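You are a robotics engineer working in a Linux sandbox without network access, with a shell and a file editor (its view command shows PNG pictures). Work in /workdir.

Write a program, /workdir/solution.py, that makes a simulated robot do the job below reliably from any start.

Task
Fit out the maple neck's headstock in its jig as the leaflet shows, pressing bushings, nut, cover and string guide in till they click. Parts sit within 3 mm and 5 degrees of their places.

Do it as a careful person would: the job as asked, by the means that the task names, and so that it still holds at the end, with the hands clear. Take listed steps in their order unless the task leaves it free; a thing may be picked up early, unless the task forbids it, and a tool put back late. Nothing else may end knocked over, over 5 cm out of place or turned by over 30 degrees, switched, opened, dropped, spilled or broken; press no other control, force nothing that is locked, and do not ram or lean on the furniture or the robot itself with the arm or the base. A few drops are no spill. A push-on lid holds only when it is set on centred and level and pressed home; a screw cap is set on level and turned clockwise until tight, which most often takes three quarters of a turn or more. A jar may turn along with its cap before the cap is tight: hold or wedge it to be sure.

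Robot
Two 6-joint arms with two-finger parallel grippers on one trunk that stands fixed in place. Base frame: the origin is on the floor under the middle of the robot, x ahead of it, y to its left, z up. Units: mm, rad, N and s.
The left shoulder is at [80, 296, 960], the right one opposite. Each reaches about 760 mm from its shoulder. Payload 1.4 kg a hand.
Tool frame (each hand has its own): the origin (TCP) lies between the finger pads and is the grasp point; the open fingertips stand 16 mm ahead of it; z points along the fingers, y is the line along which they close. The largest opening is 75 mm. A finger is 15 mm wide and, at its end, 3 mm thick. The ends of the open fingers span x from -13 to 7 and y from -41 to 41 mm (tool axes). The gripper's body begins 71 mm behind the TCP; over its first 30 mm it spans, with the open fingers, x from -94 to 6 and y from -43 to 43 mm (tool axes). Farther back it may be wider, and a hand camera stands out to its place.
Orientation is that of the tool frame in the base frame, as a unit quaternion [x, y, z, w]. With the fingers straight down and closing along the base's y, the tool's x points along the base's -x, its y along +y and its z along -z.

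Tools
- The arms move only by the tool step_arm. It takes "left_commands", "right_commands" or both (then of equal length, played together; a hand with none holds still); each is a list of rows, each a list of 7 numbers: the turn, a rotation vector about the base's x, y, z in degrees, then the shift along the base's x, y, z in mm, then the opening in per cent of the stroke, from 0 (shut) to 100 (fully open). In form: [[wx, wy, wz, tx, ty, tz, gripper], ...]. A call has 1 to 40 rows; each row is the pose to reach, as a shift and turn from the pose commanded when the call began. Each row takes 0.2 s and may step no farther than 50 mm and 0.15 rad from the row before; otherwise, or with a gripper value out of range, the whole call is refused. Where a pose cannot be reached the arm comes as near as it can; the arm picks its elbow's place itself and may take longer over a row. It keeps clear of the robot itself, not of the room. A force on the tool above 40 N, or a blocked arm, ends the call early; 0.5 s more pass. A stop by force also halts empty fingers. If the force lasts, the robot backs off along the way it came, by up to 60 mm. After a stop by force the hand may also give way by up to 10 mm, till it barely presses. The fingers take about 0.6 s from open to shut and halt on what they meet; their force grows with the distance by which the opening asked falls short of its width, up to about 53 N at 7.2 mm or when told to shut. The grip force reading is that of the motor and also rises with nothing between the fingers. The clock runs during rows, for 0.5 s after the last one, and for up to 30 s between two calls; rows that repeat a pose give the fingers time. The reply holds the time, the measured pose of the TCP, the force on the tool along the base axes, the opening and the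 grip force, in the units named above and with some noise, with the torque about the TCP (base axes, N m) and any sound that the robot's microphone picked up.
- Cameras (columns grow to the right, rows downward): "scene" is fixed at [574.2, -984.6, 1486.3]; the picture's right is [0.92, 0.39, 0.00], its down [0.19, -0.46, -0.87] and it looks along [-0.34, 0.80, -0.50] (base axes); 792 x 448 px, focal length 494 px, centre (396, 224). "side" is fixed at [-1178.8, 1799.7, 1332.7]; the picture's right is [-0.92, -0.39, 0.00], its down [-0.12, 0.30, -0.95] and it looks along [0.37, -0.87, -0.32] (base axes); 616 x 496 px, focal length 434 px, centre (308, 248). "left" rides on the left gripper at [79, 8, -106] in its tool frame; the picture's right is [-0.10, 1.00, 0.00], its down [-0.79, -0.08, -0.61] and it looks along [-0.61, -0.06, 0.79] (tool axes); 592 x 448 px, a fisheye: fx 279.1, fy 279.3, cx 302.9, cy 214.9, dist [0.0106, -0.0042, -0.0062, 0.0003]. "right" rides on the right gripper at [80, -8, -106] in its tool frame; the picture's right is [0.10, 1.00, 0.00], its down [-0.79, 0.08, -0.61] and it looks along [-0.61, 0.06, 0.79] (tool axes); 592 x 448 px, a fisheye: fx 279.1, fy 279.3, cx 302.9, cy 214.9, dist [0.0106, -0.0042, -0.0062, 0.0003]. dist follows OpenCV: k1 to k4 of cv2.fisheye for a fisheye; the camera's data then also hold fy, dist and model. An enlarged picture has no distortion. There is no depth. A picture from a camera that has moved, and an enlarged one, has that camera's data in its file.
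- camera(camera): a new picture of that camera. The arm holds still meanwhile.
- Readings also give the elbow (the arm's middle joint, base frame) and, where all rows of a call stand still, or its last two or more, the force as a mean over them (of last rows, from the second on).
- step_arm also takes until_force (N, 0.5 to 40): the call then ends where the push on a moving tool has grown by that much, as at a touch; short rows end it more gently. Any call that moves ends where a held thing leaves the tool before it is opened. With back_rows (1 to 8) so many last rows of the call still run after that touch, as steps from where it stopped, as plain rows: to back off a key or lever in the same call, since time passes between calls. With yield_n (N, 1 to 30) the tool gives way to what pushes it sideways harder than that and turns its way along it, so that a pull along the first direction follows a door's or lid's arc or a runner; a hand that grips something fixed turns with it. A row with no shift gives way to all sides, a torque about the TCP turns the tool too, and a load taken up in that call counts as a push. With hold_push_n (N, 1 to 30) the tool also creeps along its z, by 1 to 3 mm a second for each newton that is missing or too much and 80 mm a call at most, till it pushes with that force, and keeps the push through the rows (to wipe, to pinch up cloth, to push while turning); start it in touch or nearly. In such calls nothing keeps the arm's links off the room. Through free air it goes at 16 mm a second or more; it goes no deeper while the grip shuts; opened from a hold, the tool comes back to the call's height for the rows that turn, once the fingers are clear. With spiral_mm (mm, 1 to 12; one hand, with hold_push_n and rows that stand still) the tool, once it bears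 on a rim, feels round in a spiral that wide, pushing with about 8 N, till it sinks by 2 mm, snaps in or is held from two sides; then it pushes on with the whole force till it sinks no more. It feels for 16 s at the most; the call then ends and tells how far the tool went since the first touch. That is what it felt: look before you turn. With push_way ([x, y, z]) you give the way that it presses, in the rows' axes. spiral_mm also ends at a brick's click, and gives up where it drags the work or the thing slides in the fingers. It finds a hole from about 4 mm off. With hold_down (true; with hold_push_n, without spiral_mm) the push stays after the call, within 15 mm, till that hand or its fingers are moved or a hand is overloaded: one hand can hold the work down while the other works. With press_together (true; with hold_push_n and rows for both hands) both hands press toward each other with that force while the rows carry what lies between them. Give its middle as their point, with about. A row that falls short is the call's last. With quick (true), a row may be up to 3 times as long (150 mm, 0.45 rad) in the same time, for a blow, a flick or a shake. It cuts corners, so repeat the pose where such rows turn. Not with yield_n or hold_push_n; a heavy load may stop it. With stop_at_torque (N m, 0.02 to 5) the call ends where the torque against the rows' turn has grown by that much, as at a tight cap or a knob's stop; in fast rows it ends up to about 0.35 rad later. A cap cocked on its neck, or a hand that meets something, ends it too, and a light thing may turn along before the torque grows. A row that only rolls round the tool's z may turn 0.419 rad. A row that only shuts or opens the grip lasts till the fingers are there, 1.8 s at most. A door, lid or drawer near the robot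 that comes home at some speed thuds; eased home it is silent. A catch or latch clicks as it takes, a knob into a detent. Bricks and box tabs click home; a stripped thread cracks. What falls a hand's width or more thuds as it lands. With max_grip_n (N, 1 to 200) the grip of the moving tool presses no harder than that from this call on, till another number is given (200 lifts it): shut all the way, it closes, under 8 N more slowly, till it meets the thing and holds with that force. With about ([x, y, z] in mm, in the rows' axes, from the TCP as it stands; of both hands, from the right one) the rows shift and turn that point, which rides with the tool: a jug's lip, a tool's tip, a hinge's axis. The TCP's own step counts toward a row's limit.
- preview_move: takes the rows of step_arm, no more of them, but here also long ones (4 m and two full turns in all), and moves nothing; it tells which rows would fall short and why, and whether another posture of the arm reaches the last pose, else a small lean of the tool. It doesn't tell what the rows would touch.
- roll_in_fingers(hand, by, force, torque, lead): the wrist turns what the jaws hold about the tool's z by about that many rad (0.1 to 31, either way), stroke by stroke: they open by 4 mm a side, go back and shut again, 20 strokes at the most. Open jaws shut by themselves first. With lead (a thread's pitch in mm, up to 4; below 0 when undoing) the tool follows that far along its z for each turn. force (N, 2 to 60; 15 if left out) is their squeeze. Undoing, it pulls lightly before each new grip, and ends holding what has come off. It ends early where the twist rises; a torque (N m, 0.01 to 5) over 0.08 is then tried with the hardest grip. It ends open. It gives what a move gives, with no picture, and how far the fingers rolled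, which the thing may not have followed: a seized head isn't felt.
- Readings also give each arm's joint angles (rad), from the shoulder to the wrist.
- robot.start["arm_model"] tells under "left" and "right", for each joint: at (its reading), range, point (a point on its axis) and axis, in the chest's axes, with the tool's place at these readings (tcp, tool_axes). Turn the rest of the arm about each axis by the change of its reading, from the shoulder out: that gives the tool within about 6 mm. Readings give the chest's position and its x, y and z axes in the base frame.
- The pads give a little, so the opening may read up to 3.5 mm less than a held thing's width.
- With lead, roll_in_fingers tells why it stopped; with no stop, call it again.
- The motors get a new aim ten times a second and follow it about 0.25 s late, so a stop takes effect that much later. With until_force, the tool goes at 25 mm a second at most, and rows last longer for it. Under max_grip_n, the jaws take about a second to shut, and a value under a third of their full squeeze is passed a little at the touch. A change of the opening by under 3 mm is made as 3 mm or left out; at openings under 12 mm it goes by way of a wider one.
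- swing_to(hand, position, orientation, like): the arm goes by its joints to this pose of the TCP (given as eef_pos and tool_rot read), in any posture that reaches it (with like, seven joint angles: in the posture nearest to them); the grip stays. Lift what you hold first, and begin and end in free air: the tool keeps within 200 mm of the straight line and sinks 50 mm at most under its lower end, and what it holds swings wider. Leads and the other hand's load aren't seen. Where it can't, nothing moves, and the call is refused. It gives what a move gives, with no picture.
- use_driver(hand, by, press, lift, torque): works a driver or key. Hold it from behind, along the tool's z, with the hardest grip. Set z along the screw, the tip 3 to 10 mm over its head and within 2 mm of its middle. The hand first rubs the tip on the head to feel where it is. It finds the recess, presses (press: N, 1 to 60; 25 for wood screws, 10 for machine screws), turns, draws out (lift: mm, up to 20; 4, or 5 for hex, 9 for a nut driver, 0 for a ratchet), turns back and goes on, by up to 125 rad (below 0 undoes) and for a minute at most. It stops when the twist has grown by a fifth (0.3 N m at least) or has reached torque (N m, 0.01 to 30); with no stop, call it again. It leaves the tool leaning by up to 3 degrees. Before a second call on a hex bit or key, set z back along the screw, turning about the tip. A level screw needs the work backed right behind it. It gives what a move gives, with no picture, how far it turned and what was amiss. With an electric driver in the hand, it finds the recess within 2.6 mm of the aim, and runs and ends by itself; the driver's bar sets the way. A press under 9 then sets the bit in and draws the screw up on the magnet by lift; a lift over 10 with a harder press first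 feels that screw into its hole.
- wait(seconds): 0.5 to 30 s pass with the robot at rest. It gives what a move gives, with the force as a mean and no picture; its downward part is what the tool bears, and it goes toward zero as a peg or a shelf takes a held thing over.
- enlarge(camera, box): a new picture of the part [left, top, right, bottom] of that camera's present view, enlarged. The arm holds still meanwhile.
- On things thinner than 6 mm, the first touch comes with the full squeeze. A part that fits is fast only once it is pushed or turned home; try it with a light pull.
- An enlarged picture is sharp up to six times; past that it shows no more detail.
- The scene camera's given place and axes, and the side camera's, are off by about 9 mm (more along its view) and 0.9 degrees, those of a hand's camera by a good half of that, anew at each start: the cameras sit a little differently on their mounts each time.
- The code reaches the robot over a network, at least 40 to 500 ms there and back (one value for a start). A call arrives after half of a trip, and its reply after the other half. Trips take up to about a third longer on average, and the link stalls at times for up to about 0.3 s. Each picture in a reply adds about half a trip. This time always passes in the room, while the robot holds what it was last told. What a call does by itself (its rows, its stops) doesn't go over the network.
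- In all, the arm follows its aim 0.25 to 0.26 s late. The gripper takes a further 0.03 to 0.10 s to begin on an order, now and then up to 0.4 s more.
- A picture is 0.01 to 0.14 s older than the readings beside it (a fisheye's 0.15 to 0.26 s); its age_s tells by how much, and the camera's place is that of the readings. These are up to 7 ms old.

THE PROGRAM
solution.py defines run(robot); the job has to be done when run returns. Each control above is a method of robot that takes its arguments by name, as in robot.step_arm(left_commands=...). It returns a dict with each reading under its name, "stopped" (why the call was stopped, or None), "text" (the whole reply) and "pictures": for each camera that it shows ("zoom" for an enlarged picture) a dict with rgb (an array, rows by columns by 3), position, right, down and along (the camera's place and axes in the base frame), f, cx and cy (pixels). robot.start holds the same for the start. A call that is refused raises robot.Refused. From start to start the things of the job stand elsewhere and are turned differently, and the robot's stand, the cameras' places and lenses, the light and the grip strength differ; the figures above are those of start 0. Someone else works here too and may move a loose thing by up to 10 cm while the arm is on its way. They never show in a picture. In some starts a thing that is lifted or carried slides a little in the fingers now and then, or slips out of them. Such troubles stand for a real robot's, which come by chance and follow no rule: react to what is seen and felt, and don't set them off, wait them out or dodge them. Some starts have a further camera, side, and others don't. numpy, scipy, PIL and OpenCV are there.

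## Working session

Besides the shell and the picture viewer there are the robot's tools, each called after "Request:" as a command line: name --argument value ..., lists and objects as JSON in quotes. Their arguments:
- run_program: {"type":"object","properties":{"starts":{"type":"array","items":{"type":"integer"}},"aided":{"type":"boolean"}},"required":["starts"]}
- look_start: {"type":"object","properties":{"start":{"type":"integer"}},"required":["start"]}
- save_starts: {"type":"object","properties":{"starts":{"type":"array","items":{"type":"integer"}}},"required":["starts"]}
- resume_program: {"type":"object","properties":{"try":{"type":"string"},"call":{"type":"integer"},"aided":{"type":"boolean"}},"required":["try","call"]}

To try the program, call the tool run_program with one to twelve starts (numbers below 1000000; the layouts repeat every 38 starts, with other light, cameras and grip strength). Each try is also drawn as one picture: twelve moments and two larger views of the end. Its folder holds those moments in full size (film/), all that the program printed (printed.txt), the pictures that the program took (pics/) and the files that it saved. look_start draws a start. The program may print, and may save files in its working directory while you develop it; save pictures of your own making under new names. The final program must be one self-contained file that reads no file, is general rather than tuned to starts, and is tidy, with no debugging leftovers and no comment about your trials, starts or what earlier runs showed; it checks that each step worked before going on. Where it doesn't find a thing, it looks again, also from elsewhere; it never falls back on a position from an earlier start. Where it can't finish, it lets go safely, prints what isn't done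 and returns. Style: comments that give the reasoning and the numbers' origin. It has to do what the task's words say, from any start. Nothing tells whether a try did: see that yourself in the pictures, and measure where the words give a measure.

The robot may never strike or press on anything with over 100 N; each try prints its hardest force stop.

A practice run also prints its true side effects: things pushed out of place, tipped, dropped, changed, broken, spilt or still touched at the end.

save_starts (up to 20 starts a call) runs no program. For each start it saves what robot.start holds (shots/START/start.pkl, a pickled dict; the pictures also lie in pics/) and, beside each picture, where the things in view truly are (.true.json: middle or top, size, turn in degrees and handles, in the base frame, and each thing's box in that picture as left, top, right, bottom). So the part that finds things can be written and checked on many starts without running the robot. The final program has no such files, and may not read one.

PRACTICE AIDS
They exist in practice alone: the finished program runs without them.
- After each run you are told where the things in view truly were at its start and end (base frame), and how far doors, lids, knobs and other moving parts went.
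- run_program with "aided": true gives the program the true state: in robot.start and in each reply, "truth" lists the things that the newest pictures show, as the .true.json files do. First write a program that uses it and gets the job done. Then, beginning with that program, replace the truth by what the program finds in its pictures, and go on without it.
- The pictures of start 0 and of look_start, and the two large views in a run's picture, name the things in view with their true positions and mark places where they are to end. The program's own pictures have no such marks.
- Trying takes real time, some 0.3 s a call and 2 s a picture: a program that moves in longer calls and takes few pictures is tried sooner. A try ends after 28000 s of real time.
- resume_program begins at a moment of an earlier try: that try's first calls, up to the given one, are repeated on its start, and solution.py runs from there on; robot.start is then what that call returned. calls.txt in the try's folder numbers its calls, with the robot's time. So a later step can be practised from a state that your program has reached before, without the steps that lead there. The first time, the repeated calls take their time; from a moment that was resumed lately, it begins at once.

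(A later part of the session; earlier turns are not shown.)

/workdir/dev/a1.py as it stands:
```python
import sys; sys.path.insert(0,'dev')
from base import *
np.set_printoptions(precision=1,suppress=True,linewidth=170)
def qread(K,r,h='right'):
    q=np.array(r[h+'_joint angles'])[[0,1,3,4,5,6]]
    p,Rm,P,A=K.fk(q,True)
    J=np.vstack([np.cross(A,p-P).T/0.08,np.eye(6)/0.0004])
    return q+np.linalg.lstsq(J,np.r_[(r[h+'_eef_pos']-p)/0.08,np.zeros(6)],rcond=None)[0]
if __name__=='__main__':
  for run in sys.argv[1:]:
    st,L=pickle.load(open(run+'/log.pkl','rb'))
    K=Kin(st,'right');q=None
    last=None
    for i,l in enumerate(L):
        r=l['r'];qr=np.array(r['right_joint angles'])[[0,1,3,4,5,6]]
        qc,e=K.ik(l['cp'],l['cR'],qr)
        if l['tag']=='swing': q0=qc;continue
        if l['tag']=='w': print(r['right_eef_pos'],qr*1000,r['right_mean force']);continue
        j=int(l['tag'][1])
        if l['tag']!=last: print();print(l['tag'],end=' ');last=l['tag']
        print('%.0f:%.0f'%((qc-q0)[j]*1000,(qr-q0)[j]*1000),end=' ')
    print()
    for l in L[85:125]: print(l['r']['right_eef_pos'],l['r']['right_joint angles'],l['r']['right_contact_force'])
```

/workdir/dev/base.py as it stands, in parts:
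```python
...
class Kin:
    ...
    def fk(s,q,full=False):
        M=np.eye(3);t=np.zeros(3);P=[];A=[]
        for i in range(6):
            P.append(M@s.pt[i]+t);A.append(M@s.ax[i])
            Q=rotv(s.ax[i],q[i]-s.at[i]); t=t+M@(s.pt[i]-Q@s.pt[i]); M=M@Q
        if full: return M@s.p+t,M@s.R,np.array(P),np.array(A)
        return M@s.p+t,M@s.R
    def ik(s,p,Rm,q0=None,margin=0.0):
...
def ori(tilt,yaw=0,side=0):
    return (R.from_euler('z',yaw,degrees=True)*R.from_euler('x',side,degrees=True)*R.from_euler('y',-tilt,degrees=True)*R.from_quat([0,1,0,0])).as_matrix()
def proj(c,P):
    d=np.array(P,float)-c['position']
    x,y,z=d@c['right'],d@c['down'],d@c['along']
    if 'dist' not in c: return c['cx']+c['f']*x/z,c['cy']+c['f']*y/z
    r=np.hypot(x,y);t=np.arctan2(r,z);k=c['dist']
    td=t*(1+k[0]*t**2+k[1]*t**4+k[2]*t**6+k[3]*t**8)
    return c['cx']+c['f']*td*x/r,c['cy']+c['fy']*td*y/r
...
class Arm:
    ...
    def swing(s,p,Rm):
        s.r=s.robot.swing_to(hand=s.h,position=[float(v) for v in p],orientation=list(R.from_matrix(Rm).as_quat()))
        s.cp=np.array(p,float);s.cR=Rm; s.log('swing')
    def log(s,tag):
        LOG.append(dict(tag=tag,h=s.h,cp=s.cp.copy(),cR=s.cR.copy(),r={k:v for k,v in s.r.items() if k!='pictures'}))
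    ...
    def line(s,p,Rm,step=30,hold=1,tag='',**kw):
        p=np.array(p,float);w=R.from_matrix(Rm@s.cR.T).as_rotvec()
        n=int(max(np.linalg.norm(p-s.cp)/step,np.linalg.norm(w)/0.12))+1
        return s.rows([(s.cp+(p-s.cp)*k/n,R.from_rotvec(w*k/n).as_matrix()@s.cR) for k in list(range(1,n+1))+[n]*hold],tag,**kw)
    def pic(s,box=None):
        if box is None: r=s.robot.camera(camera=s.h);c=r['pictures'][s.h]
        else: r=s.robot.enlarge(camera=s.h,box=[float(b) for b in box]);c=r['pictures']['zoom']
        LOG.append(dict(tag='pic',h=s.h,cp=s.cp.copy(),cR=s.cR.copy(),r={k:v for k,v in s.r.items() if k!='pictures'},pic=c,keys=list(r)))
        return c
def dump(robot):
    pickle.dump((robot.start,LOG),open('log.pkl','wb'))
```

Request:
run_program --starts '[0]' --aided true

```text
start 0: the program ran to its end; ended at 232 s after 271 calls; force stops 0; side effects: none; picture: runs/008_start0/film.png
truly, at the start (base frame, mm): fretted maple neck middle [406.0, 137.0, 753.0], turned -90.0 degrees; gold machine head middle [500.0, 94.0, 760.0], turned -75.0 degrees; gold machine head middle [508.0, 4.0, 760.0], turned -113.0 degrees; gold machine head middle [575.0, -28.0, 760.0], turned 179.0 degrees; gold machine head middle [534.0, -140.0, 760.0], turned -105.0 degrees; gold machine head middle [704.0, -242.0, 760.0], turned -175.0 degrees; gold machine head middle [530.0, -186.0, 760.0], turned 97.0 degrees; gold bushing middle [537.0, 444.0, 757.0], turned -85.0 degrees; gold bushing middle [525.0, 413.0, 757.0], turned -90.0 degrees; gold bushing middle [525.0, 376.0, 757.0], turned -90.0 degrees; gold bushing middle [535.0, 343.0, 757.0], turned -84.0 degrees; gold bushing middle [523.0, 311.0, 757.0], turned -77.0 degrees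; gold bushing middle [514.0, 262.0, 757.0], turned -92.0 degrees; truss rod cover middle [525.0, 215.0, 753.0], turned -90.0 degrees; silver string guide middle [525.0, 173.0, 753.0], turned -90.0 degrees; white string nut middle [525.0, 137.0, 757.0], turned -90.0 degrees
truly, at the end (base frame, mm): fretted maple neck middle [406.0, 137.0, 753.0], turned -90.0 degrees; gold machine head middle [500.0, 94.0, 760.0], turned -75.0 degrees; gold machine head middle [508.0, 4.0, 760.0], turned -113.0 degrees; gold machine head middle [575.0, -28.0, 760.0], turned 179.0 degrees; gold machine head middle [534.0, -140.0, 760.0], turned -105.0 degrees; gold machine head middle [704.0, -242.0, 760.0], turned -175.0 degrees; gold machine head middle [530.0, -186.0, 760.0], turned 97.0 degrees; gold bushing middle [537.0, 444.0, 757.0], turned -85.0 degrees; gold bushing middle [525.0, 413.0, 757.0], turned -90.0 degrees; gold bushing middle [523.0, 311.0, 757.0], turned -77.0 degrees; gold bushing middle [514.0, 262.0, 757.0], turned -92.0 degrees; truss rod cover middle [525.0, 215.0, 753.0], turned -90.0 degrees; silver string guide middle [525.0, 173.0, 753.0], turned -90.0 degrees; white string nut middle [525.0, 137.0, 757.0], turned -90.0 degrees; red lead middle [525.0, -396.0, 743.0]; yellow lead middle [611.0, -395.0, 743.0]
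```

```bash
cd /workdir; python3 dev/a1.py runs/008_start0
```

```text
j0 1:2 2:2 3:2 4:2 5:4 6:6 7:6 8:6 9:6 10:6 11:8 12:8 13:8 14:9 15:9 16:11 17:11 18:13 19:13 20:14 19:14 18:14 17:13 16:13 15:13 14:13 13:13 12:11 11:9 10:9 9:9 8:9 7:9 6:8 5:8 4:6 3:6 2:6 1:4 -0:4 -1:2 -2:2 -3:1 -4:-1 -5:-1 -6:-1 -7:-3 -8:-5 -9:-5 -10:-6 -11:-6 -12:-8 -13:-8 -14:-10 -15:-10 -16:-10 -17:-13 -18:-13 -19:-15 -20:-15 -16:-13 -12:-13 -8:-10 -4:-8 0:-5 
j1 2:-10 4:-10 6:-10 8:-10 10:-8 12:-5 14:-3 16:-3 18:-1 20:-1 22:-1 24:-1 26:11 28:11 30:11 32:11 34:18 36:18 38:18 40:25 38:25 36:25 34:23 32:25 30:25 28:25 26:23 24:25 22:25 20:23 18:23 16:23 14:23 12:23 10:23 8:23 6:23 4:23 2:21 -0:18 -2:16 -4:16 -6:16 -8:16 -10:11 -12:11 -14:11 -16:7 -18:7 -20:2 -22:2 -24:2 -26:-3 -28:-7 -30:-10 -32:-10 -34:-15 -36:-15 -38:-17 -40:-19 -32:-19 -24:-19 -16:-17 -8:-17 -0:-15 
j2 2:-1 3:-1 5:2 6:6 8:6 9:6 11:9 12:11 14:13 15:13 17:16 18:18 20:18 21:18 23:20 24:25 26:25 27:27 29:27 30:32 29:32 27:32 26:32 24:32 23:27 21:27 20:27 18:18 17:18 15:16 14:16 12:18 11:18 9:18 8:13 6:13 5:13 3:8 2:6 0:6 -1:4 -3:4 -4:4 -6:-1 -7:-1 -9:-6 -10:-6 -12:-6 -13:-8 -15:-10 -16:-13 -18:-15 -19:-17 -21:-17 -22:-20 -24:-22 -25:-22 -27:-26 -28:-26 -30:-27 -24:-27 -18:-22 -12:-15 -6:-15 0:-6 
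j3 2:3 4:10 6:10 8:10 10:10 12:10 14:10 16:19 18:19 20:19 22:19 24:19 26:19 28:19 30:32 32:32 34:32 36:38 38:38 40:38 38:38 36:38 34:38 32:38 30:38 28:31 26:31 24:31 22:31 20:31 18:24 16:24 14:24 12:24 10:15 8:15 6:15 4:15 2:15 -0:3 -2:3 -4:3 -6:3 -8:3 -10:3 -12:-6 -14:-6 -16:-6 -18:-6 -20:-6 -22:-18 -24:-18 -26:-18 -28:-18 -30:-18 -32:-23 -34:-23 -36:-23 -38:-23 -40:-23 -32:-23 -24:-20 -16:-16 -8:-15 -0:-1 [562.3, -170.3, 862.6] [ 269.  796. 1197.  717. 1684.  246.] [-4.03, -1.18, -0.27]
[562.4, -170.3, 862.7] [ 269.  796. 1196.  717. 1684.  246.] [-4.05, -0.96, -0.43]
[562.4, -170.3, 862.7] [ 269.  796. 1196.  717. 1684.  246.] [-3.79, -1.05, -0.45]
[562.5, -170.3, 862.7] [ 269.  798. 1196.  717. 1684.  246.] [-3.92, -0.88, -0.28]
[562.6, -170.2, 862.7] [ 269.  798. 1196.  717. 1684.  246.] [-3.5, -0.95, -0.15]
[562.6, -170.2, 862.7] [ 269.  798. 1196.  717. 1684.  246.] [-3.39, -1.06, -0.19]
[562.7, -170.2, 862.7] [ 269.  798. 1194.  717. 1684.  244.] [-3.22, -0.81, -0.36]
[562.7, -170.2, 862.8] [ 269.  798. 1194.  717. 1684.  244.] [-1.34, -0.42, 0.1]
[562.7, -170.3, 862.7] [ 269.  798. 1194.  717. 1684.  244.] [-1.16, -0.2, 0.23]
[562.7, -170.3, 862.7] [ 269.  798. 1194.  717. 1684.  244.] [-0.97, -0.26, 0.22]

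[556.0, -172.5, 845.2] [0.265, 0.824, 0.0, 1.21, 0.717, 1.677, 0.246] [-10.3, -2.1, -1.5]
[556.1, -172.2, 845.6] [0.267, 0.824, 0.0, 1.21, 0.717, 1.679, 0.246] [-5.9, -2.9, -0.1]
[556.0, -172.6, 845.6] [0.265, 0.824, 0.0, 1.208, 0.717, 1.677, 0.246] [-6.7, -2.3, -1.6]
[556.4, -172.2, 847.2] [0.265, 0.822, 0.0, 1.204, 0.723, 1.677, 0.246] [0.3, 0.5, 0.1]
[557.7, -171.8, 846.6] [0.265, 0.824, 0.0, 1.206, 0.714, 1.679, 0.246] [-8.6, -1.6, -0.3]
[557.7, -171.5, 847.0] [0.267, 0.824, 0.0, 1.206, 0.714, 1.681, 0.246] [-1.8, -0.6, 0.0]
[557.6, -171.9, 847.0] [0.267, 0.824, 0.0, 1.206, 0.716, 1.681, 0.246] [-2.8, -0.1, 0.2]
[557.6, -172.8, 847.6] [0.265, 0.822, 0.0, 1.204, 0.719, 1.679, 0.244] [6.4, 3.2, -0.1]
[557.4, -172.1, 847.5] [0.265, 0.824, 0.0, 1.203, 0.719, 1.679, 0.246] [-1.8, -0.2, -0.7]
[557.2, -172.0, 847.4] [0.267, 0.824, 0.0, 1.203, 0.719, 1.681, 0.246] [-6.5, -1.6, -0.7]
[557.2, -171.7, 847.6] [0.267, 0.822, 0.0, 1.203, 0.721, 1.681, 0.246] [-3.8, -1.7, -0.8]
[557.8, -171.6, 847.9] [0.267, 0.822, 0.0, 1.203, 0.719, 1.679, 0.246] [0.1, -0.4, -1.0]
[557.7, -171.6, 847.9] [0.267, 0.822, 0.0, 1.203, 0.719, 1.679, 0.246] [0.0, -0.9, -0.8]
[557.8, -171.6, 848.1] [0.267, 0.822, 0.0, 1.203, 0.719, 1.679, 0.246] [0.0, -0.5, -0.7]
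[557.7, -172.3, 847.8] [0.265, 0.822, 0.0, 1.203, 0.719, 1.681, 0.244] [-3.9, -0.9, -1.3]
[557.6, -171.3, 848.5] [0.269, 0.822, 0.0, 1.203, 0.719, 1.682, 0.246] [0.8, 0.1, -1.4]
[557.4, -171.3, 848.2] [0.269, 0.822, 0.0, 1.203, 0.719, 1.682, 0.246] [-8.5, -2.9, -1.8]
[557.5, -171.5, 848.7] [0.267, 0.822, 0.0, 1.201, 0.721, 1.681, 0.246] [3.6, 1.6, -1.5]
[557.6, -172.0, 848.5] [0.267, 0.822, 0.0, 1.201, 0.721, 1.681, 0.246] [0.2, 0.6, -2.6]
[557.5, -171.6, 848.8] [0.267, 0.82, 0.0, 1.201, 0.721, 1.681, 0.246] [1.1, 0.5, -2.5]
[559.2, -171.1, 851.0] [0.269, 0.817, 0.0, 1.201, 0.716, 1.682, 0.246] [6.8, 2.1, -0.6]
[559.4, -170.8, 852.1] [0.269, 0.815, 0.0, 1.201, 0.716, 1.682, 0.246] [5.5, 2.0, -1.3]
[559.4, -170.8, 852.4] [0.269, 0.815, 0.0, 1.201, 0.716, 1.682, 0.246] [5.2, 1.2, -1.8]
[559.4, -170.7, 852.5] [0.269, 0.815, 0.0, 1.201, 0.716, 1.682, 0.246] [3.4, 0.7, -1.5]
[558.0, -170.8, 852.0] [0.269, 0.815, 0.0, 1.201, 0.721, 1.682, 0.246] [1.1, -0.8, -2.6]
[558.5, -170.8, 854.6] [0.269, 0.81, 0.0, 1.201, 0.721, 1.682, 0.246] [6.5, 1.1, -1.4]
[558.4, -170.9, 854.5] [0.269, 0.81, 0.0, 1.201, 0.721, 1.682, 0.246] [2.1, -0.4, -1.5]
[558.5, -170.8, 854.7] [0.269, 0.81, 0.0, 1.201, 0.721, 1.682, 0.246] [1.2, 0.5, -1.5]
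[559.3, -171.1, 856.5] [0.267, 0.806, 0.0, 1.201, 0.721, 1.681, 0.246] [4.1, 0.5, -2.0]
[559.2, -170.8, 856.6] [0.269, 0.806, 0.0, 1.201, 0.721, 1.682, 0.246] [2.4, 1.1, -2.2]
[559.6, -170.6, 859.0] [0.269, 0.801, 0.0, 1.201, 0.721, 1.682, 0.246] [1.5, 0.1, -1.6]
[559.6, -170.5, 859.3] [0.269, 0.801, 0.0, 1.201, 0.721, 1.684, 0.246] [1.6, 0.6, -2.0]
[559.5, -170.5, 859.4] [0.269, 0.801, 0.0, 1.201, 0.723, 1.684, 0.246] [0.5, 0.0, -1.8]
[560.2, -170.8, 861.2] [0.269, 0.796, 0.0, 1.199, 0.723, 1.682, 0.246] [3.8, 0.7, -1.5]
[560.4, -170.6, 863.2] [0.269, 0.792, 0.0, 1.199, 0.723, 1.684, 0.246] [3.7, 1.3, -1.4]
[560.8, -170.1, 864.9] [0.269, 0.789, 0.0, 1.199, 0.723, 1.684, 0.246] [5.4, 1.0, -1.2]
[560.8, -170.1, 864.9] [0.269, 0.789, 0.0, 1.199, 0.723, 1.684, 0.246] [3.7, 0.7, -0.7]
[561.4, -170.0, 867.9] [0.269, 0.784, 0.0, 1.199, 0.721, 1.682, 0.246] [-3.1, -0.6, 0.3]
[561.5, -170.7, 868.1] [0.267, 0.784, 0.0, 1.199, 0.721, 1.682, 0.246] [3.6, 0.2, -1.3]
[561.5, -170.4, 868.3] [0.269, 0.782, 0.0, 1.199, 0.723, 1.682, 0.246] [2.1, 1.8, -1.0]
```

```bash
cd /workdir; cat > dev/e2.py <<'EOF'
def run(robot):
    rng=np.random.default_rng(0)
    def shoot(A,tg):
        A.r=robot.wait(seconds=0.5)
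        c=A.pic()
        for P,h in tg:
            u,v=proj(c,P); u=np.clip(u,h,592-h);v=np.clip(v,h*.75,448-h*.75)
            A.pic([u-h,v-h*.75,u+h,v+h*.75])
    def visit(A,P,tilt,yaw,side,h,hs,back=20):
        Rm=ori(tilt,yaw,side); p=np.array([P[0],P[1],h])+back*np.array([np.cos(np.radians(yaw)),np.sin(np.radians(yaw)),0])
        q,e=A.K.ik(p,Rm,margin=0.05)
        if e>1: print('skip',P,tilt,yaw);return
        A.line(A.cp+[0,0,20],A.cR); A.line(p+[0,0,20],Rm); A.line(p,Rm)
        shoot(A,[(P,k) for k in hs])
    Rr=Arm(robot,'right');Ll=Arm(robot,'left')
    Ll.swing([300,400,980],ori(10));Rr.swing([400,-250,950],ori(10))
    for tilt,yaw,side,h in ((5,0,0,830),(25,0,0,840),(10,40,0,830),(10,-40,0,830),(0,80,0,840),(0,-70,0,840),(15,0,20,850),(15,0,-20,850),(20,20,0,930),(10,-20,0,930)):
        visit(Rr,[515,-240,765],tilt,yaw,side,h,[150,80])
    for tilt,yaw,side,h in ((5,0,0,830),(25,0,0,840),(10,40,0,830),(10,-40,0,830),(0,90,0,830),(10,20,0,930)):
        visit(Rr,[307,-240,755],tilt,yaw,side,h,[150,80],back=30)
    for tilt,yaw,side,h in ((5,0,0,820),(25,10,0,830),(10,60,0,820),(10,100,0,820)):
        visit(Rr,[307,-165,755],tilt,yaw,side,h,[150,60],back=30)
    for tilt,yaw,side,h in ((5,0,0,825),(25,10,0,835),(10,60,0,825),(10,-40,0,825)):
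        visit(Rr,[392,-187,760],tilt,yaw,side,h,[150,60],back=30)
    for P in ([420,-60,750],[420,-400,750],[320,-60,760]):
        for tilt,yaw,side,h in ((15,20,0,900),(15,-20,0,930)):
            visit(Rr,P,tilt,yaw,side,h,[150])
    Rr.line([300,-400,980],ori(10))
    Ll.line([400,300,950],ori(10))
    for P in ([515,325,780],[425,326,757],[425,200,757],[425,90,757],[425,37,757],[307,280,765],[307,120,765],[307,-20,765]):
        for tilt,yaw,side,h in ((5,0,0,830),(25,-10,0,845),(10,50,0,835),(10,-50,0,835),(15,-20,0,930)):
            visit(Ll,P,tilt,yaw,side,h,[150,70] if h<900 else [150],back=30)
    dump(robot)
EOF
cat dev/base.py dev/e2.py > solution.py
```

```text
(no output)
```

Request:
run_program --starts '[5]' --aided true

```text
start 5: the program ran to its end; ended at 420 s after 480 calls; force stops 0; side effects: none; picture: runs/009_start5/film.png
truly, at the start (base frame, mm): fretted maple neck middle [307.0, 2.0, 753.0], turned -90.0 degrees; gold machine head middle [445.0, -334.0, 760.0], turned -18.0 degrees; gold machine head middle [453.0, -18.0, 760.0], turned 96.0 degrees; gold machine head middle [395.0, -259.0, 760.0], turned -86.0 degrees; gold machine head middle [392.0, -187.0, 760.0], turned 165.0 degrees; gold machine head middle [401.0, -122.0, 760.0], turned -62.0 degrees; gold machine head middle [469.0, -120.0, 760.0], turned -167.0 degrees; gold bushing middle [430.0, 362.0, 757.0], turned -78.0 degrees; gold bushing middle [430.0, 326.0, 757.0], turned -86.0 degrees; gold bushing middle [418.0, 292.0, 757.0], turned -94.0 degrees; gold bushing middle [418.0, 246.0, 757.0], turned -94.0 degrees; gold bushing middle [419.0, 209.0, 757.0], turned -96.0 degrees; gold bushing middle [415.0, 155.0, 757.0], turned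 -96.0 degrees; truss rod cover middle [425.0, 115.0, 753.0], turned -90.0 degrees; silver string guide middle [425.0, 73.0, 753.0], turned -90.0 degrees; white string nut middle [425.0, 37.0, 757.0], turned -90.0 degrees
truly, at the end (base frame, mm): fretted maple neck middle [307.0, 2.0, 753.0], turned -90.0 degrees; gold machine head middle [445.0, -334.0, 760.0], turned -18.0 degrees; gold machine head middle [453.0, -18.0, 760.0], turned 96.0 degrees; gold machine head middle [395.0, -259.0, 760.0], turned -86.0 degrees; gold machine head middle [392.0, -187.0, 760.0], turned 165.0 degrees; gold machine head middle [401.0, -122.0, 760.0], turned -62.0 degrees; gold machine head middle [469.0, -120.0, 760.0], turned -167.0 degrees; gold bushing middle [430.0, 362.0, 757.0], turned -78.0 degrees; gold bushing middle [430.0, 326.0, 757.0], turned -86.0 degrees; gold bushing middle [418.0, 292.0, 757.0], turned -94.0 degrees; gold bushing middle [418.0, 246.0, 757.0], turned -94.0 degrees; gold bushing middle [419.0, 209.0, 757.0], turned -96.0 degrees; gold bushing middle [415.0, 155.0, 757.0], turned -96.0 degrees; truss rod cover middle [425.0, 115.0, 753.0], turned -90.0 degrees; silver string guide middle [425.0, 73.0, 753.0], turned -90.0 degrees; white string nut middle [425.0, 37.0, 757.0], turned -90.0 degrees
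```

```bash
cd /workdir; d=$(ls -d runs/* | tail -1); cat $d/printed.txt; ls $d/pics/*png | wc -l; ls -la $d; df -h . 
```

```text
200
total 190040
drwxr-xr-x  4 agent agent      4096 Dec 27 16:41 .
drwxr-xr-x 11 agent agent      4096 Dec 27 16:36 ..
-rw-r--r--  1 agent agent      9307 Jan  1  1970 calls.txt
drwxr-xr-x  2 agent agent      4096 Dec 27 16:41 film
-rw-r--r--  1 agent agent   1388589 Jan  1  1970 film.png
-rw-r--r--  1 agent agent 193153010 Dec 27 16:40 log.pkl
drwxr-xr-x  2 agent agent     20480 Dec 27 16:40 pics
-rw-r--r--  1 agent agent         0 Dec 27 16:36 printed.txt
-rw-r--r--  1 agent agent      5686 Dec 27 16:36 solution.py
Filesystem      Size  Used Avail Use% Mounted on
/dev/vda        252G  1.8G   80G   3% /
```

```bash
cd /workdir; cat > dev/sfm.py <<'EOF'
import sys; sys.path.insert(0,'dev')
from base import *
import cv2, scipy.sparse as sp, scipy.sparse.linalg as spl
def rays(c,uv):
    uv=np.asarray(uv,float)
    x=(uv[:,0]-c['cx'])/c['f'];y=(uv[:,1]-c['cy'])/c.get('fy',c['f'])
    if 'dist' in c:
        td=np.hypot(x,y);t=td.copy();k=c['dist']
        for _ in range(8): t=td/(1+k[0]*t**2+k[1]*t**4+k[2]*t**6+k[3]*t**8)
        s=np.sin(t)/np.maximum(td,1e-9); d=np.c_[x*s,y*s,np.cos(t)]
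    else: d=np.c_[x,y,np.ones(len(x))]
    return d/np.linalg.norm(d,axis=1)[:,None]
def camR(c): return R.from_matrix(np.array([c['right'],c['down'],c['along']]).T).as_matrix()
if __name__=='__main__':
    st,L=pickle.load(open('runs/009_start5/log.pkl','rb'))
    views=[];lastr=None
    for l in L:
        if l['tag']!='pic': lastr=l;continue
        if 'dist' in l['pic']: views.append(dict(h=l['h'],r=l['r'],cp=l['cp'],cR=l['cR'],pics=[]))
        views[-1]['pics'].append(l['pic'])
    sift=cv2.SIFT_create(nfeatures=1500,contrastThreshold=0.008)
    for v in views:
        D=[];Y=[];W=[]
        for c in v['pics'][1:]:
            g=cv2.cvtColor(c['rgb'],cv2.COLOR_RGB2GRAY)
            g=cv2.GaussianBlur(g,(0,0),0.8)
            kp,de=sift.detectAndCompute(g,None)
            if de is None: continue
            uv=np.array([k.pt for k in kp])-0.25+0.5
            D.append(de);Y.append(rays(c,uv));W.append(np.array([c['f']/max(1,k.size/4) for k in kp]))
        v['de']=np.vstack(D);v['y']=np.vstack(Y);v['w']=np.concatenate(W)
        c=v['pics'][1];v['R']=camR(c);v['p']=np.array(c['position'])
        d=v['y']@v['R'].T; s=(752-v['p'][2])/np.minimum(d[:,2],-1e-3); v['X']=v['p']+d*s[:,None]
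        v['de']=np.sqrt(v['de']/v['de'].sum(1,keepdims=True))
    M=[]
    for i,a in enumerate(views):
        for j,b in enumerate(views[:i]):
            dist=np.hypot(a['X'][:,None,0]-b['X'][None,:,0],a['X'][:,None,1]-b['X'][None,:,1])
            ok=dist<45
            if ok.sum()<100: continue
            S=a['de']@b['de'].T; S[~ok]=0
            k=S.argmax(1);best=S.max(1)
            far=np.linalg.norm(b['X'][k][:,None,:2]-b['X'][None,:,:2],axis=2)>1.0
            sec=(S*far).max(1)
            good=(np.sqrt(np.maximum(2-2*best,0))<0.75*np.sqrt(2-2*sec))&(best>0.88)&(S.argmax(0)[k]==np.arange(len(k)))
            ia=np.nonzero(good)[0];ib=k[ia]
            if len(ia)<12: continue
            pa=a['y'][ia,:2]/a['y'][ia,2:];pb=b['y'][ib,:2]/b['y'][ib,2:]
            E,m=cv2.findEssentialMat(pa,pb,np.eye(3),cv2.RANSAC,0.999,0.002)
            if E is None or m.sum()<10: continue
            m=m.ravel()>0; M.append((i,j,ia[m],ib[m]))
    print(len(views),len(M),sum(len(m[2]) for m in M))
    for v in views: del v['de']
    pickle.dump((st,views,M),open('dev/sfm1.pkl','wb'))
EOF
time python3 dev/sfm.py
```

```text
70 877 28698
real	2m10.413s
user	3m59.904s
sys	0m4.817s
```

```bash
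cd /workdir; cat > dev/sfm2.py <<'EOF'
import sys; sys.path.insert(0,'dev')
from sfm import *
np.set_printoptions(precision=2,suppress=True,linewidth=170)
st,V,M=pickle.load(open('dev/sfm1.pkl','rb'))
I=np.concatenate([[m[0]]*len(m[2]) for m in M]);Jx=np.concatenate([[m[1]]*len(m[2]) for m in M])
ya=np.vstack([V[m[0]]['y'][m[2]] for m in M]);yb=np.vstack([V[m[1]]['y'][m[3]] for m in M])
wa=np.concatenate([V[m[0]]['w'][m[2]] for m in M]);wb=np.concatenate([V[m[1]]['w'][m[3]] for m in M])
P0=np.array([v['p'] for v in V]);R0=np.array([v['R'] for v in V]);P=P0.copy();RR=R0.copy()
# drop matches on the gripper itself (same ray in both)
keep=~((np.linalg.norm(ya-yb,axis=1)<0.01))
I,Jx,ya,yb,wa,wb=[a[keep] for a in (I,Jx,ya,yb,wa,wb)]
def res(Pa,Ra,Pb,Rb):
    a=np.einsum('nij,nj->ni',Ra,ya);b=np.einsum('nij,nj->ni',Rb,yb);t=Pb-Pa
    e=np.einsum('ni,ni->n',np.cross(a,b),t)
    s=np.sqrt((np.linalg.norm(np.cross(t,b),axis=1)/wa)**2+(np.linalg.norm(np.cross(t,a),axis=1)/wb)**2)
    return e/s
n=len(V)
for it,sc in enumerate([40,20,20,10,10,5,5,3,2,2,1,1,1,.7,.7,.7,.7,.7,.7,.7]):
    r=res(P[I],RR[I],P[Jx],RR[Jx]);cols=[]
    for side in (0,1):
        for k in range(6):
            d=np.zeros(3);d[k%3]=1
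            a=[P[I],RR[I],P[Jx],RR[Jx]]
            if k<3: a[2*side]=a[2*side]+d*1e-3;h=1e-3
            else: a[2*side+1]=R.from_rotvec(d*1e-6).as_matrix()@a[2*side+1];h=1e-6
            cols.append((res(*a)-r)/h)
    Jm=np.array(cols).T;w=1/np.sqrt(1+(r/sc)**2)/sc
    idx=np.c_[I[:,None]*6+np.arange(6),Jx[:,None]*6+np.arange(6)]
    A=sp.csr_matrix(((Jm*w[:,None]).ravel(),(np.repeat(np.arange(len(r)),12),idx.ravel())),shape=(len(r),6*n))
    H=(A.T@A).toarray();g=A.T@(r*w)
    pw=np.tile([1/15.]*3+[1/0.1]*3,n)**2
    dev=np.c_[P-P0,R.from_matrix(RR@R0.transpose(0,2,1)).as_rotvec()].ravel()
    d=-np.linalg.solve(H+np.diag(pw),g+pw*dev).reshape(n,6)
    P+=d[:,:3];RR=R.from_rotvec(d[:,3:]).as_matrix()@RR
    print(it,np.median(np.abs(r)),(np.abs(r)<1).mean())
# triangulate
a=np.einsum('nij,nj->ni',RR[I],ya);b=np.einsum('nij,nj->ni',RR[Jx],yb);t=P[Jx]-P[I]
c=np.einsum('ni,ni->n',a,b);sa=(np.einsum('ni,ni->n',t,a)-c*np.einsum('ni,ni->n',t,b))/(1-c*c)
X=P[I]+a*sa[:,None];ok=(np.abs(r)<1)&(c<0.97)
cnt=np.bincount(np.r_[I[np.abs(r)<1],Jx[np.abs(r)<1]],minlength=n);print(cnt)
X=X[ok]
# table plane
best=None;rng=np.random.default_rng(0)
Y=X[(X[:,0]>345)&(X[:,0]<480)&(X[:,1]<0)|((X[:,0]>345)&(X[:,0]<400))]
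for k in range(3000):
    s=Y[rng.choice(len(Y),3,replace=False)];nn=np.cross(s[1]-s[0],s[2]-s[0]);nn/=np.linalg.norm(nn)+1e-9
    m=np.abs((Y-s[0])@nn)<0.4
    if best is None or m.sum()>best.sum(): best=m
Z=Y[best];nn=np.linalg.svd(Z-Z.mean(0),full_matrices=False)[2][2];nn*=np.sign(nn[2]);print(best.sum(),len(Y),nn,Z.mean(0),np.std((Z-Z.mean(0))@nn),Z.min(0),Z.max(0))
Q=R.align_vectors([[0,0,1]],[nn])[0].as_matrix();c0=Z.mean(0);c1=np.r_[c0[:2],740]
P=(P-c0)@Q.T+c1;RR=Q@RR;X=(X-c0)@Q.T+c1
h,e=np.histogram(X[:,2],np.arange(735,790,0.5));print([(float(a),int(b)) for a,b in zip(e,h) if b>30])
for v,p,r_ in zip(V,P,RR): v['P']=p;v['Rt']=r_;[v.pop(k) for k in ('y','w','X')]
pickle.dump((st,V,X),open('dev/sfm2.pkl','wb'))
EOF
time python3 dev/sfm2.py
```

```text
0 3.509961595282223 0.18270605880916668
1 0.3730357797313987 0.8272698733823991
2 0.2468737813953761 0.8918343855732673
3 0.24540740032677366 0.8924971223272524
4 0.20395067200746908 0.909972444103387
5 0.20165508664846818 0.9113676793749346
6 0.17951677428763643 0.9172625483972234
7 0.17745063640345923 0.9174020719243783
8 0.16877641352325093 0.9189717116048693
9 0.1630821703046109 0.9205762321671492
10 0.16203992383263613 0.9212040880393456
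11 0.15519002462410386 0.9213087306847118
12 0.15283730633271286 0.9219017056751194
13 0.15201562591570272 0.9221109909658516
14 0.14968044738687056 0.9223202762565837
15 0.14882500773991836 0.9222505144930064
16 0.14820912862004623 0.922180752729429
17 0.1475978538461537 0.9221458718476403
18 0.14670347166596973 0.9225644424291046
19 0.14549050556298967 0.9229481321287802
[ 474  647  495  470  178  163  716  453 1090  710  411  753  445  368  300 1325  432  898  470  435  400  827  292  244 1515 1256  360  318 1610 1630 1385 1322 1145
 1012  923  811  582  812  636 1022  342  486  411  709 1407  837  861  523  886 1576  944  803  858  874 1621  385  395  249  354  847  663  701  327  699 1325  761
  933  664  848 1296]
2116 6474 [0.01 0.02 1.  ] [373.8  -18.36 740.65] 0.21335341752410014 [ 345.01 -377.26  732.85] [477.05 353.84 747.63]
[(735.0, 45), (735.5, 44), (736.0, 60), (736.5, 72), (737.0, 99), (737.5, 139), (738.0, 203), (738.5, 317), (739.0, 660), (739.5, 1440), (740.0, 1329), (740.5, 644), (741.0, 326), (741.5, 203), (742.0, 144), (742.5, 135), (743.0, 104), (743.5, 79), (744.0, 60), (744.5, 54), (745.0, 71), (745.5, 56), (746.0, 54), (746.5, 35), (747.0, 55), (747.5, 66), (748.0, 68), (748.5, 62), (749.0, 89), (749.5, 120), (750.0, 141), (750.5, 153), (751.0, 228), (751.5, 281), (752.0, 308), (752.5, 300), (753.0, 220), (753.5, 205), (754.0, 181), (754.5, 168), (755.0, 123), (755.5, 96), (756.0, 73), (756.5, 64), (757.0, 43), (757.5, 61), (758.0, 52), (758.5, 33), (759.0, 56), (759.5, 52), (760.0, 50), (760.5, 62), (761.0, 41), (761.5, 42), (762.0, 60), (762.5, 70), (763.0, 65), (763.5, 57), (764.0, 107), (764.5, 45), (765.0, 41), (765.5, 65), (766.0, 51), (766.5, 145), (767.0, 166), (767.5, 89), (768.0, 109), (768.5, 121), (769.0, 150), (769.5, 559), (770.0,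 1609), (770.5, 580), (771.0, 114), (771.5, 46), (772.0, 58), (772.5, 194), (773.0, 128), (773.5, 36), (774.0, 34), (774.5, 80), (775.0, 71), (775.5, 72), (776.0, 166), (776.5, 61), (777.0, 77), (777.5, 116), (778.0, 62), (778.5, 120), (779.0, 49), (779.5, 87), (780.0, 67), (780.5, 65), (781.0, 104), (781.5, 142), (782.0, 94), (782.5, 40), (783.5, 86), (784.0, 63), (785.5, 31), (787.0, 35), (787.5, 32)]
real	0m2.889s
user	0m2.321s
sys	0m0.540s
```

```bash
cd /workdir; cat > dev/arm1.py <<'EOF'
import sys; sys.path.insert(0,'dev')
from sfm import *
from scipy.optimize import least_squares
np.set_printoptions(precision=2,suppress=True,linewidth=170)
st,V,X=pickle.load(open(sys.argv[1] if len(sys.argv)>1 else 'dev/sfm2.pkl','rb'))
for h in ('right','left'):
    K=Kin(st,h);vs=[v for v in V if v['h']==h]
    # nominal mount
    ms=[];mr=[]
    for v in vs:
        Rt=R.from_quat(v['r'][h+'_tool_rot']).as_matrix();ms.append(Rt.T@(v['p']-v['r'][h+'_eef_pos']));mr.append(Rt.T@v['R'])
    mp=np.mean(ms,0);mR=R.from_matrix(mr).mean().as_matrix();print(h,mp,np.std(ms,0))
    for v in vs:
        Rt=v['R']@mR.T;q0=np.array(v['r'][h+'_joint angles'])[[0,1,3,4,5,6]]
        v['q'],e=K.ik(v['p']-Rt@mp,Rt,q0); v['qc']=K.ik(v['cp'],v['cR'],q0)[0]
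        Rtt=v['Rt']@mR.T
        v['qt'],e=K.ik(v['P']-Rtt@mp,Rtt,q0)
        print(v['q'],(v['q']-q0)*1e3,(v['qt']-v['q'])*1e3,v['P']-v['p'],np.degrees(R.from_matrix(v['Rt']@v['R'].T).as_rotvec()))
    def tau(q):
        p,Rm,P,A=K.fk(q,True)
        com=[(P[1]+P[2])/2,(P[2]+P[3])/2,(P[3]+P[4])/2,P[5],(P[5]+p)/2+Rm@[-20,0,-20]];m=[1.2,1.0,.4,.4,.7]
        t=np.zeros(6)
        for k in range(5):
            for j in range(k+2): t[j]+=A[j]@np.cross(com[k]-P[j],[0,0,-9.81*m[k]])/1000
        return t
    for v in vs: v['tau']=tau(v['q'])
    def f(x,mode):
        r=[]
        for v in vs:
            q=v['q']+x[:6]*1e-3
            if mode>0: q=q+x[18:24]*1e-3*v['tau']
            if mode>1: q=q+x[24:30]*1e-3*np.tanh((v['qc']-v['q'])/0.003)
            if mode>2: q=q+x[30:36]*1e-3*np.tanh(v['tau']/0.05)
            p,Rm=K.fk(q);P=p+Rm@(mp+x[6:9]);RR=Rm@R.from_rotvec(x[9:12]*1e-3).as_matrix()@mR
            Q=R.from_rotvec(x[12:15]*1e-3).as_matrix();c=np.array([400,0,750]);P=Q@(P-c)*(1+x[36]*1e-3)+c+x[15:18];RR=Q@RR
            r.append(np.r_[P-v['P'],R.from_matrix(RR@v['Rt'].T).as_rotvec()*200])
        return np.r_[np.ravel(r),x*0.003]
    for mode in range(4):
        s=least_squares(f,np.zeros(37),args=(mode,));r=s.fun[:-37].reshape(-1,6)
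        print(mode,r.std(0),'\n  off',s.x[:6],'mount',s.x[6:12],'world',s.x[12:18],s.x[36],'\n  comp',s.x[18:24],'bl',s.x[24:30],'gbl',s.x[30:36])
EOF
time python3 dev/arm1.py | awk 'NR<16 || !/^\[/'
```

```text
right [  79.8    -6.81 -106.29] [0.74 0.41 0.24]
[0.12 1.04 0.82 1.18 1.59 0.12] [ 0.28 -3.87  6.55 -2.78  0.34  0.61] [ -4.36 -27.25  61.11 -69.39 -18.48 -32.01] [ 1.32 -4.43 -6.06] [ 1.06 -1.91  1.7 ]
[0.13 0.66 1.5  0.54 1.62 0.12] [ 1.5  -2.78  2.75 -1.12  0.93 -0.07] [-11.56 -15.86  29.36 -46.93 -26.91 -32.32] [ 1.91 -6.4  -2.25] [ 0.79 -1.76  1.68]
[ 0.16  0.9   1.07  1.    1.49 -0.52] [ 1.77  0.34 -1.2   0.07 -0.64  0.91] [ -3.57 -31.45  66.17 -65.71 -20.72 -24.81] [ 0.2  -2.6  -5.74] [ 1.21 -1.73  1.4 ]
[0.08 0.89 1.12 1.01 1.69 0.76] [ 0.53 -5.89 10.92 -4.8   1.04  1.22] [-13.28 -15.67  36.46 -56.71 -16.99 -42.21] [-0.08 -8.17 -3.46] [ 0.75 -1.74  1.76]
[ 0.26  0.95  1.01  1.19  1.58 -1.13] [ 2.23  4.1  -6.04  3.2   1.1   1.64] [  2.31 -54.15 115.12 -87.7  -16.03 -18.57] [-5.55 -0.3  -6.82] [ 1.28 -1.25  1.2 ]
[0.   0.92 1.06 1.17 1.58 1.22] [ 1.85 -8.63 14.96 -7.24  2.15  0.93] [-10.92 -26.77  64.81 -75.88   8.54 -39.43] [-4.26 -7.19 -6.76] [-0.5  -2.15  1.63]
[0.   0.8  1.25 0.81 1.25 0.1 ] [ 0.85 -1.33  3.35 -1.13  1.08 -0.45] [ -6.35  -9.49  19.13 -35.63 -22.29 -29.98] [ 2.06 -4.63 -3.39] [ 0.75 -2.06  1.56]
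[0.24 0.88 1.06 0.99 1.96 0.16] [ 0.93 -2.85  0.8  -0.14  1.32  0.92] [ -9.34 -27.6   61.81 -77.47 -19.72 -38.19] [ 1.58 -6.57 -5.51] [ 1.03 -1.47  1.7 ]
[ 0.14  0.7   1.09  1.03  1.51 -0.19] [ 0.77  0.9  -0.45 -0.23  0.29  0.97] [  0.96 -16.7   31.68 -40.49 -18.31 -25.61] [ 2.19 -1.27 -3.1 ] [ 0.72 -1.48  1.78]
[0.1  0.94 0.67 1.39 1.64 0.43] [-0.01 -9.02 14.5  -8.23  1.66 -0.03] [ -6.91 -32.45  70.75 -73.39 -17.21 -36.02] [ 1.14 -5.67 -5.23] [ 0.82 -1.81  1.8 ]
[0.19 0.28 2.1  0.66 1.6  0.2 ] [ 1.63 -1.15  2.43 -0.78  0.84  1.35] [-23.61 -12.9   23.43 -44.99 -19.14 -48.06] [ 1.61 -9.27 -4.7 ] [ 1.1  -1.76  1.51]
[ 0.23 -0.02  2.44  0.29  1.66  0.21] [ 2.92 -2.51  1.77  1.34  0.81  1.55] [-28.12 -23.06  21.62 -35.51 -32.96 -50.78] [ 1.76 -8.75 -1.4 ] [ 0.83 -1.76  1.82]
[ 0.3   0.2   2.2   0.57  1.51 -0.38] [ 1.46  0.77 -2.17  0.98  1.04  0.83] [ -6.24 -23.97  34.78 -40.66 -14.45 -28.64] [-0.62 -3.83 -4.23] [ 1.02 -1.58  1.4 ]
[0.11 0.17 2.23 0.61 1.69 0.79] [ 1.83 -5.7   5.25  0.06  0.68  1.28] [-31.4  -14.01  24.13 -52.17 -17.42 -60.08] [ -0.26 -10.83  -3.4 ] [ 0.65 -1.99  1.74]
0 [0.75 0.79 0.77 0.7  0.56 0.6 ] 
  off [  6.96  25.13   5.2  -35.98 -13.11  -4.09] mount [-3.98  1.64  5.24 -4.48 -8.27 -5.27] world [ -0.83 -19.11   8.48  -5.77 -11.23  11.86] -2.9389401181337274 
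  comp [0. 0. 0. 0. 0. 0.] bl [0. 0. 0. 0. 0. 0.] gbl [0. 0. 0. 0. 0. 0.]
1 [0.72 0.78 0.74 0.63 0.58 0.61] 
  off [  6.14  21.66   6.76 -34.7  -13.3   -4.98] mount [ -3.99   1.74   6.7   -4.78 -10.06  -4.47] world [ -0.8  -21.5    9.06  -5.21 -10.77  13.05] -2.433156638085594 
  comp [ 0.    0.39 -0.32  6.76 20.78 99.76] bl [0. 0. 0. 0. 0. 0.] gbl [0. 0. 0. 0. 0. 0.]
2 [0.58 0.69 0.65 0.51 0.6  0.4 ] 
  off [  5.94  22.99   7.35 -32.57 -13.46  -4.89] mount [ -4.53   1.83   5.46  -4.57 -11.34  -5.15] world [ -0.17 -21.79   8.23  -4.92 -10.8   11.57] -2.0071417066851955 
  comp [  0.     0.33  -0.67   7.21   5.61 121.39] bl [-2.73 -0.77  0.26  0.38 -2.57 -1.13] gbl [0. 0. 0. 0. 0. 0.]
3 [0.62 0.7  0.63 0.48 0.57 0.4 ] 
  off [  6.2   11.53   2.88 -41.45 -13.18  -5.06] mount [ -4.54   1.84   5.97  -4.67 -12.22  -5.08] world [  0.05 -22.23   7.86  -4.68 -10.78  12.07] -1.8911419780209036 
  comp [ 0.    0.35 -0.41  6.49 -5.41  0.85] bl [-2.75 -0.76  0.43  0.16 -2.31 -1.22] gbl [ 0.   11.47  2.99 10.28  2.15 39.89]
left [  79.23    7.83 -106.76] [0.2  0.33 0.17]
0 [0.82 0.79 1.11 0.55 0.95 0.64] 
  off [  1.28  17.79   0.88  15.87  30.42 -32.33] mount [-6.27  4.29 -3.4  -8.36 -6.13 31.55] world [ -3.83 -16.1    9.7   -1.51 -10.46   5.59] -8.075511292741101 
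  comp [0. 0. 0. 0. 0. 0.] bl [0. 0. 0. 0. 0. 0.] gbl [0. 0. 0. 0. 0. 0.]
1 [0.77 0.79 1.04 0.54 0.95 0.67] 
  off [ -1.89  15.05 -15.8   18.67  31.48 -32.07] mount [ -6.44   4.28  -0.88  -7.87 -10.78  31.47] world [ -4.56 -17.64   6.41  -1.56 -12.44   7.67] -5.921300729066544 
  comp [ 0.    0.2   3.91  1.82 47.78 26.41] bl [0. 0. 0. 0. 0. 0.] gbl [0. 0. 0. 0. 0. 0.]
2 [0.68 0.62 1.01 0.47 0.89 0.33] 
  off [ -2.28  13.57 -15.96  22.94  31.09 -32.14] mount [ -7.23   4.15  -1.68  -8.87 -10.53  31.45] world [ -4.62 -15.98   6.33  -2.67 -12.3    5.17] -5.049781982884981 
  comp [ 0.    0.26  3.12  3.86 35.76  6.01] bl [-3.13 -0.91  0.4   1.95 -1.12 -0.19] gbl [0. 0. 0. 0. 0. 0.]
3 [0.68 0.62 1.01 0.47 0.88 0.34] 
  off [ -1.25   6.66  -7.63   7.23  31.02 -31.99] mount [ -7.28   4.16  -1.69  -8.92 -11.09  31.45] world [ -4.66 -16.05   7.3   -2.34 -11.96   5.1 ] -5.0211670870029455 
  comp [-0.    0.26  3.04  3.77 28.54  0.48] bl [-3.14 -0.93  0.4   1.91 -1.04 -0.13] gbl [ 0.    6.99 -8.14 16.36  1.12 43.83]
real	0m26.372s
user	0m26.498s
sys	0m0.211s
```

```bash
cd /workdir; cat > dev/t.py <<'EOF'
import sys; sys.path.insert(0,'dev')
from sfm import *
np.set_printoptions(precision=2,suppress=True,linewidth=170)
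st,V,X=pickle.load(open('dev/sfm2.pkl','rb'))
h='right'
R0=None
for v in V[:30:2]:
    Rt=R.from_quat(v['r'][h+'_tool_rot']).as_matrix()
    m=Rt.T@v['R']
    if R0 is None: R0=m
    print(Rt.T@(v['p']-v['r'][h+'_eef_pos']),v['R'].T@(v['p']-v['r'][h+'_eef_pos']),R.from_matrix(m@R0.T).as_rotvec()*1e3,v['r'][h+'_tool_rot'],[c['position'] for c in v['pics']])
EOF
python3 dev/t.py
```

```text
[  80.21   -6.6  -106.19] [   1.11    1.4  -133.23] [0. 0. 0.] [0.0, 0.999, -0.001, 0.052] [array([ 446.4, -246. ,  936.5]), array([ 446.4, -246. ,  936.5]), array([ 446.4, -246. ,  936.4])]
[  79.34   -6.24 -106.1 ] [   1.36    1.89 -132.61] [ 0.42  1.23 -0.18] [-0.337, 0.937, 0.025, 0.089] [array([ 461.8, -296.7,  927.9]), array([ 461.8, -296.7,  927.9]), array([ 461.8, -296.7,  927.9])]
[  78.53   -7.02 -106.25] [   0.9     2.37 -132.28] [-2.17  2.93 -1.4 ] [-0.637, 0.77, 0.001, -0.006] [array([ 509.9, -301.4,  942.9]), array([ 509.9, -301.4,  942.9]), array([ 509.9, -301.4,  942.9])]
[  79.91   -6.71 -105.95] [   0.89    1.4  -132.87] [ 1.    0.56 -0.26] [0.024, 0.977, 0.168, 0.13] [array([ 430.9, -274. ,  926.9]), array([ 430.9, -274. ,  926.9]), array([ 430.9, -274. ,  926.9])]
[  79.49   -6.43 -106.18] [   1.2     1.76 -132.78] [ 1.04  1.51 -1.03] [-0.168, 0.972, 0.027, 0.163] [array([ 432.8, -274.8,  999.3]), array([ 432.8, -274.8,  999.3]), array([ 432.8, -274.8,  999.3])]
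[  80.15   -6.63 -106.38] [   1.05    1.48 -133.34] [-0.37  0.68  0.89] [0.003, 0.999, -0.003, 0.051] [array([ 250.5, -247.2,  931. ]), array([ 250.5, -247.2,  930.9]), array([ 250.5, -247.2,  930.9])]
[  79.52   -6.55 -106.19] [   1.29    1.84 -132.81] [ 0.09  0.9  -2.51] [-0.335, 0.938, 0.025, 0.086] [array([ 260.6, -288.8,  924.9]), array([ 260.6, -288.8,  924.9]), array([ 260.6, -288.8,  924.9])]
[  77.93   -7.19 -106.44] [   0.67    2.83 -132.08] [-1.38  3.73 -2.37] [-0.703, 0.711, -0.004, 0.006] [array([ 314.8, -287.9,  941.6]), array([ 314.8, -287.9,  941.6]), array([ 314.8, -287.9,  941.6])]
[  80.33   -6.77 -106.11] [   0.83    1.3  -133.25] [ 1.12 -0.54  0.03] [-0.003, 0.999, 0.004, 0.045] [array([ 248.5, -172.7,  925.1]), array([ 248.5, -172.7,  925.1]), array([ 248.5, -172.7,  925.1])]
[  79.12   -6.58 -106.16] [   1.07    2.09 -132.55] [-0.18  1.15 -0.22] [-0.494, 0.865, 0.039, 0.081] [array([ 279.4, -226.3,  914.2]), array([ 279.4, -226.3,  914.2]), array([ 279.4, -226.3,  914.2])]
[  79.8    -6.76 -106.07] [   0.86    1.5  -132.9 ] [-0.03  1.    0.78] [-0.006, 0.999, 0.005, 0.05] [array([ 333.7, -191.5,  929.5]), array([ 333.7, -191.6,  929.5]), array([ 333.7, -191.6,  929.5])]
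[  78.91   -6.94 -105.72] [   0.86    2.05 -132.09] [-0.4   0.48 -2.08] [-0.492, 0.866, 0.038, 0.081] [array([ 366. , -246.6,  921.4]), array([ 366. , -246.6,  921.4]), array([ 366. , -246.6,  921.4])]
[  79.56   -6.4  -106.34] [   1.22    1.79 -132.95] [ 0.74  1.65 -0.42] [-0.168, 0.976, 0.022, 0.137] [array([344.2, -95.6, 989. ]), array([344.2, -95.6, 989. ])]
[  79.63   -6.47 -106.34] [   1.11    1.77 -132.99] [ 1.3   1.29 -0.66] [-0.17, 0.976, 0.018, 0.133] [array([ 343. , -434.9,  988.8]), array([ 343. , -434.9,  988.8])]
[  79.46   -6.57 -106.  ] [   1.23    1.63 -132.62] [ 1.26  1.78 -3.36] [-0.173, 0.976, 0.029, 0.132] [array([244.5, -94.3, 987.7]), array([244.5, -94.3, 987.6])]
```

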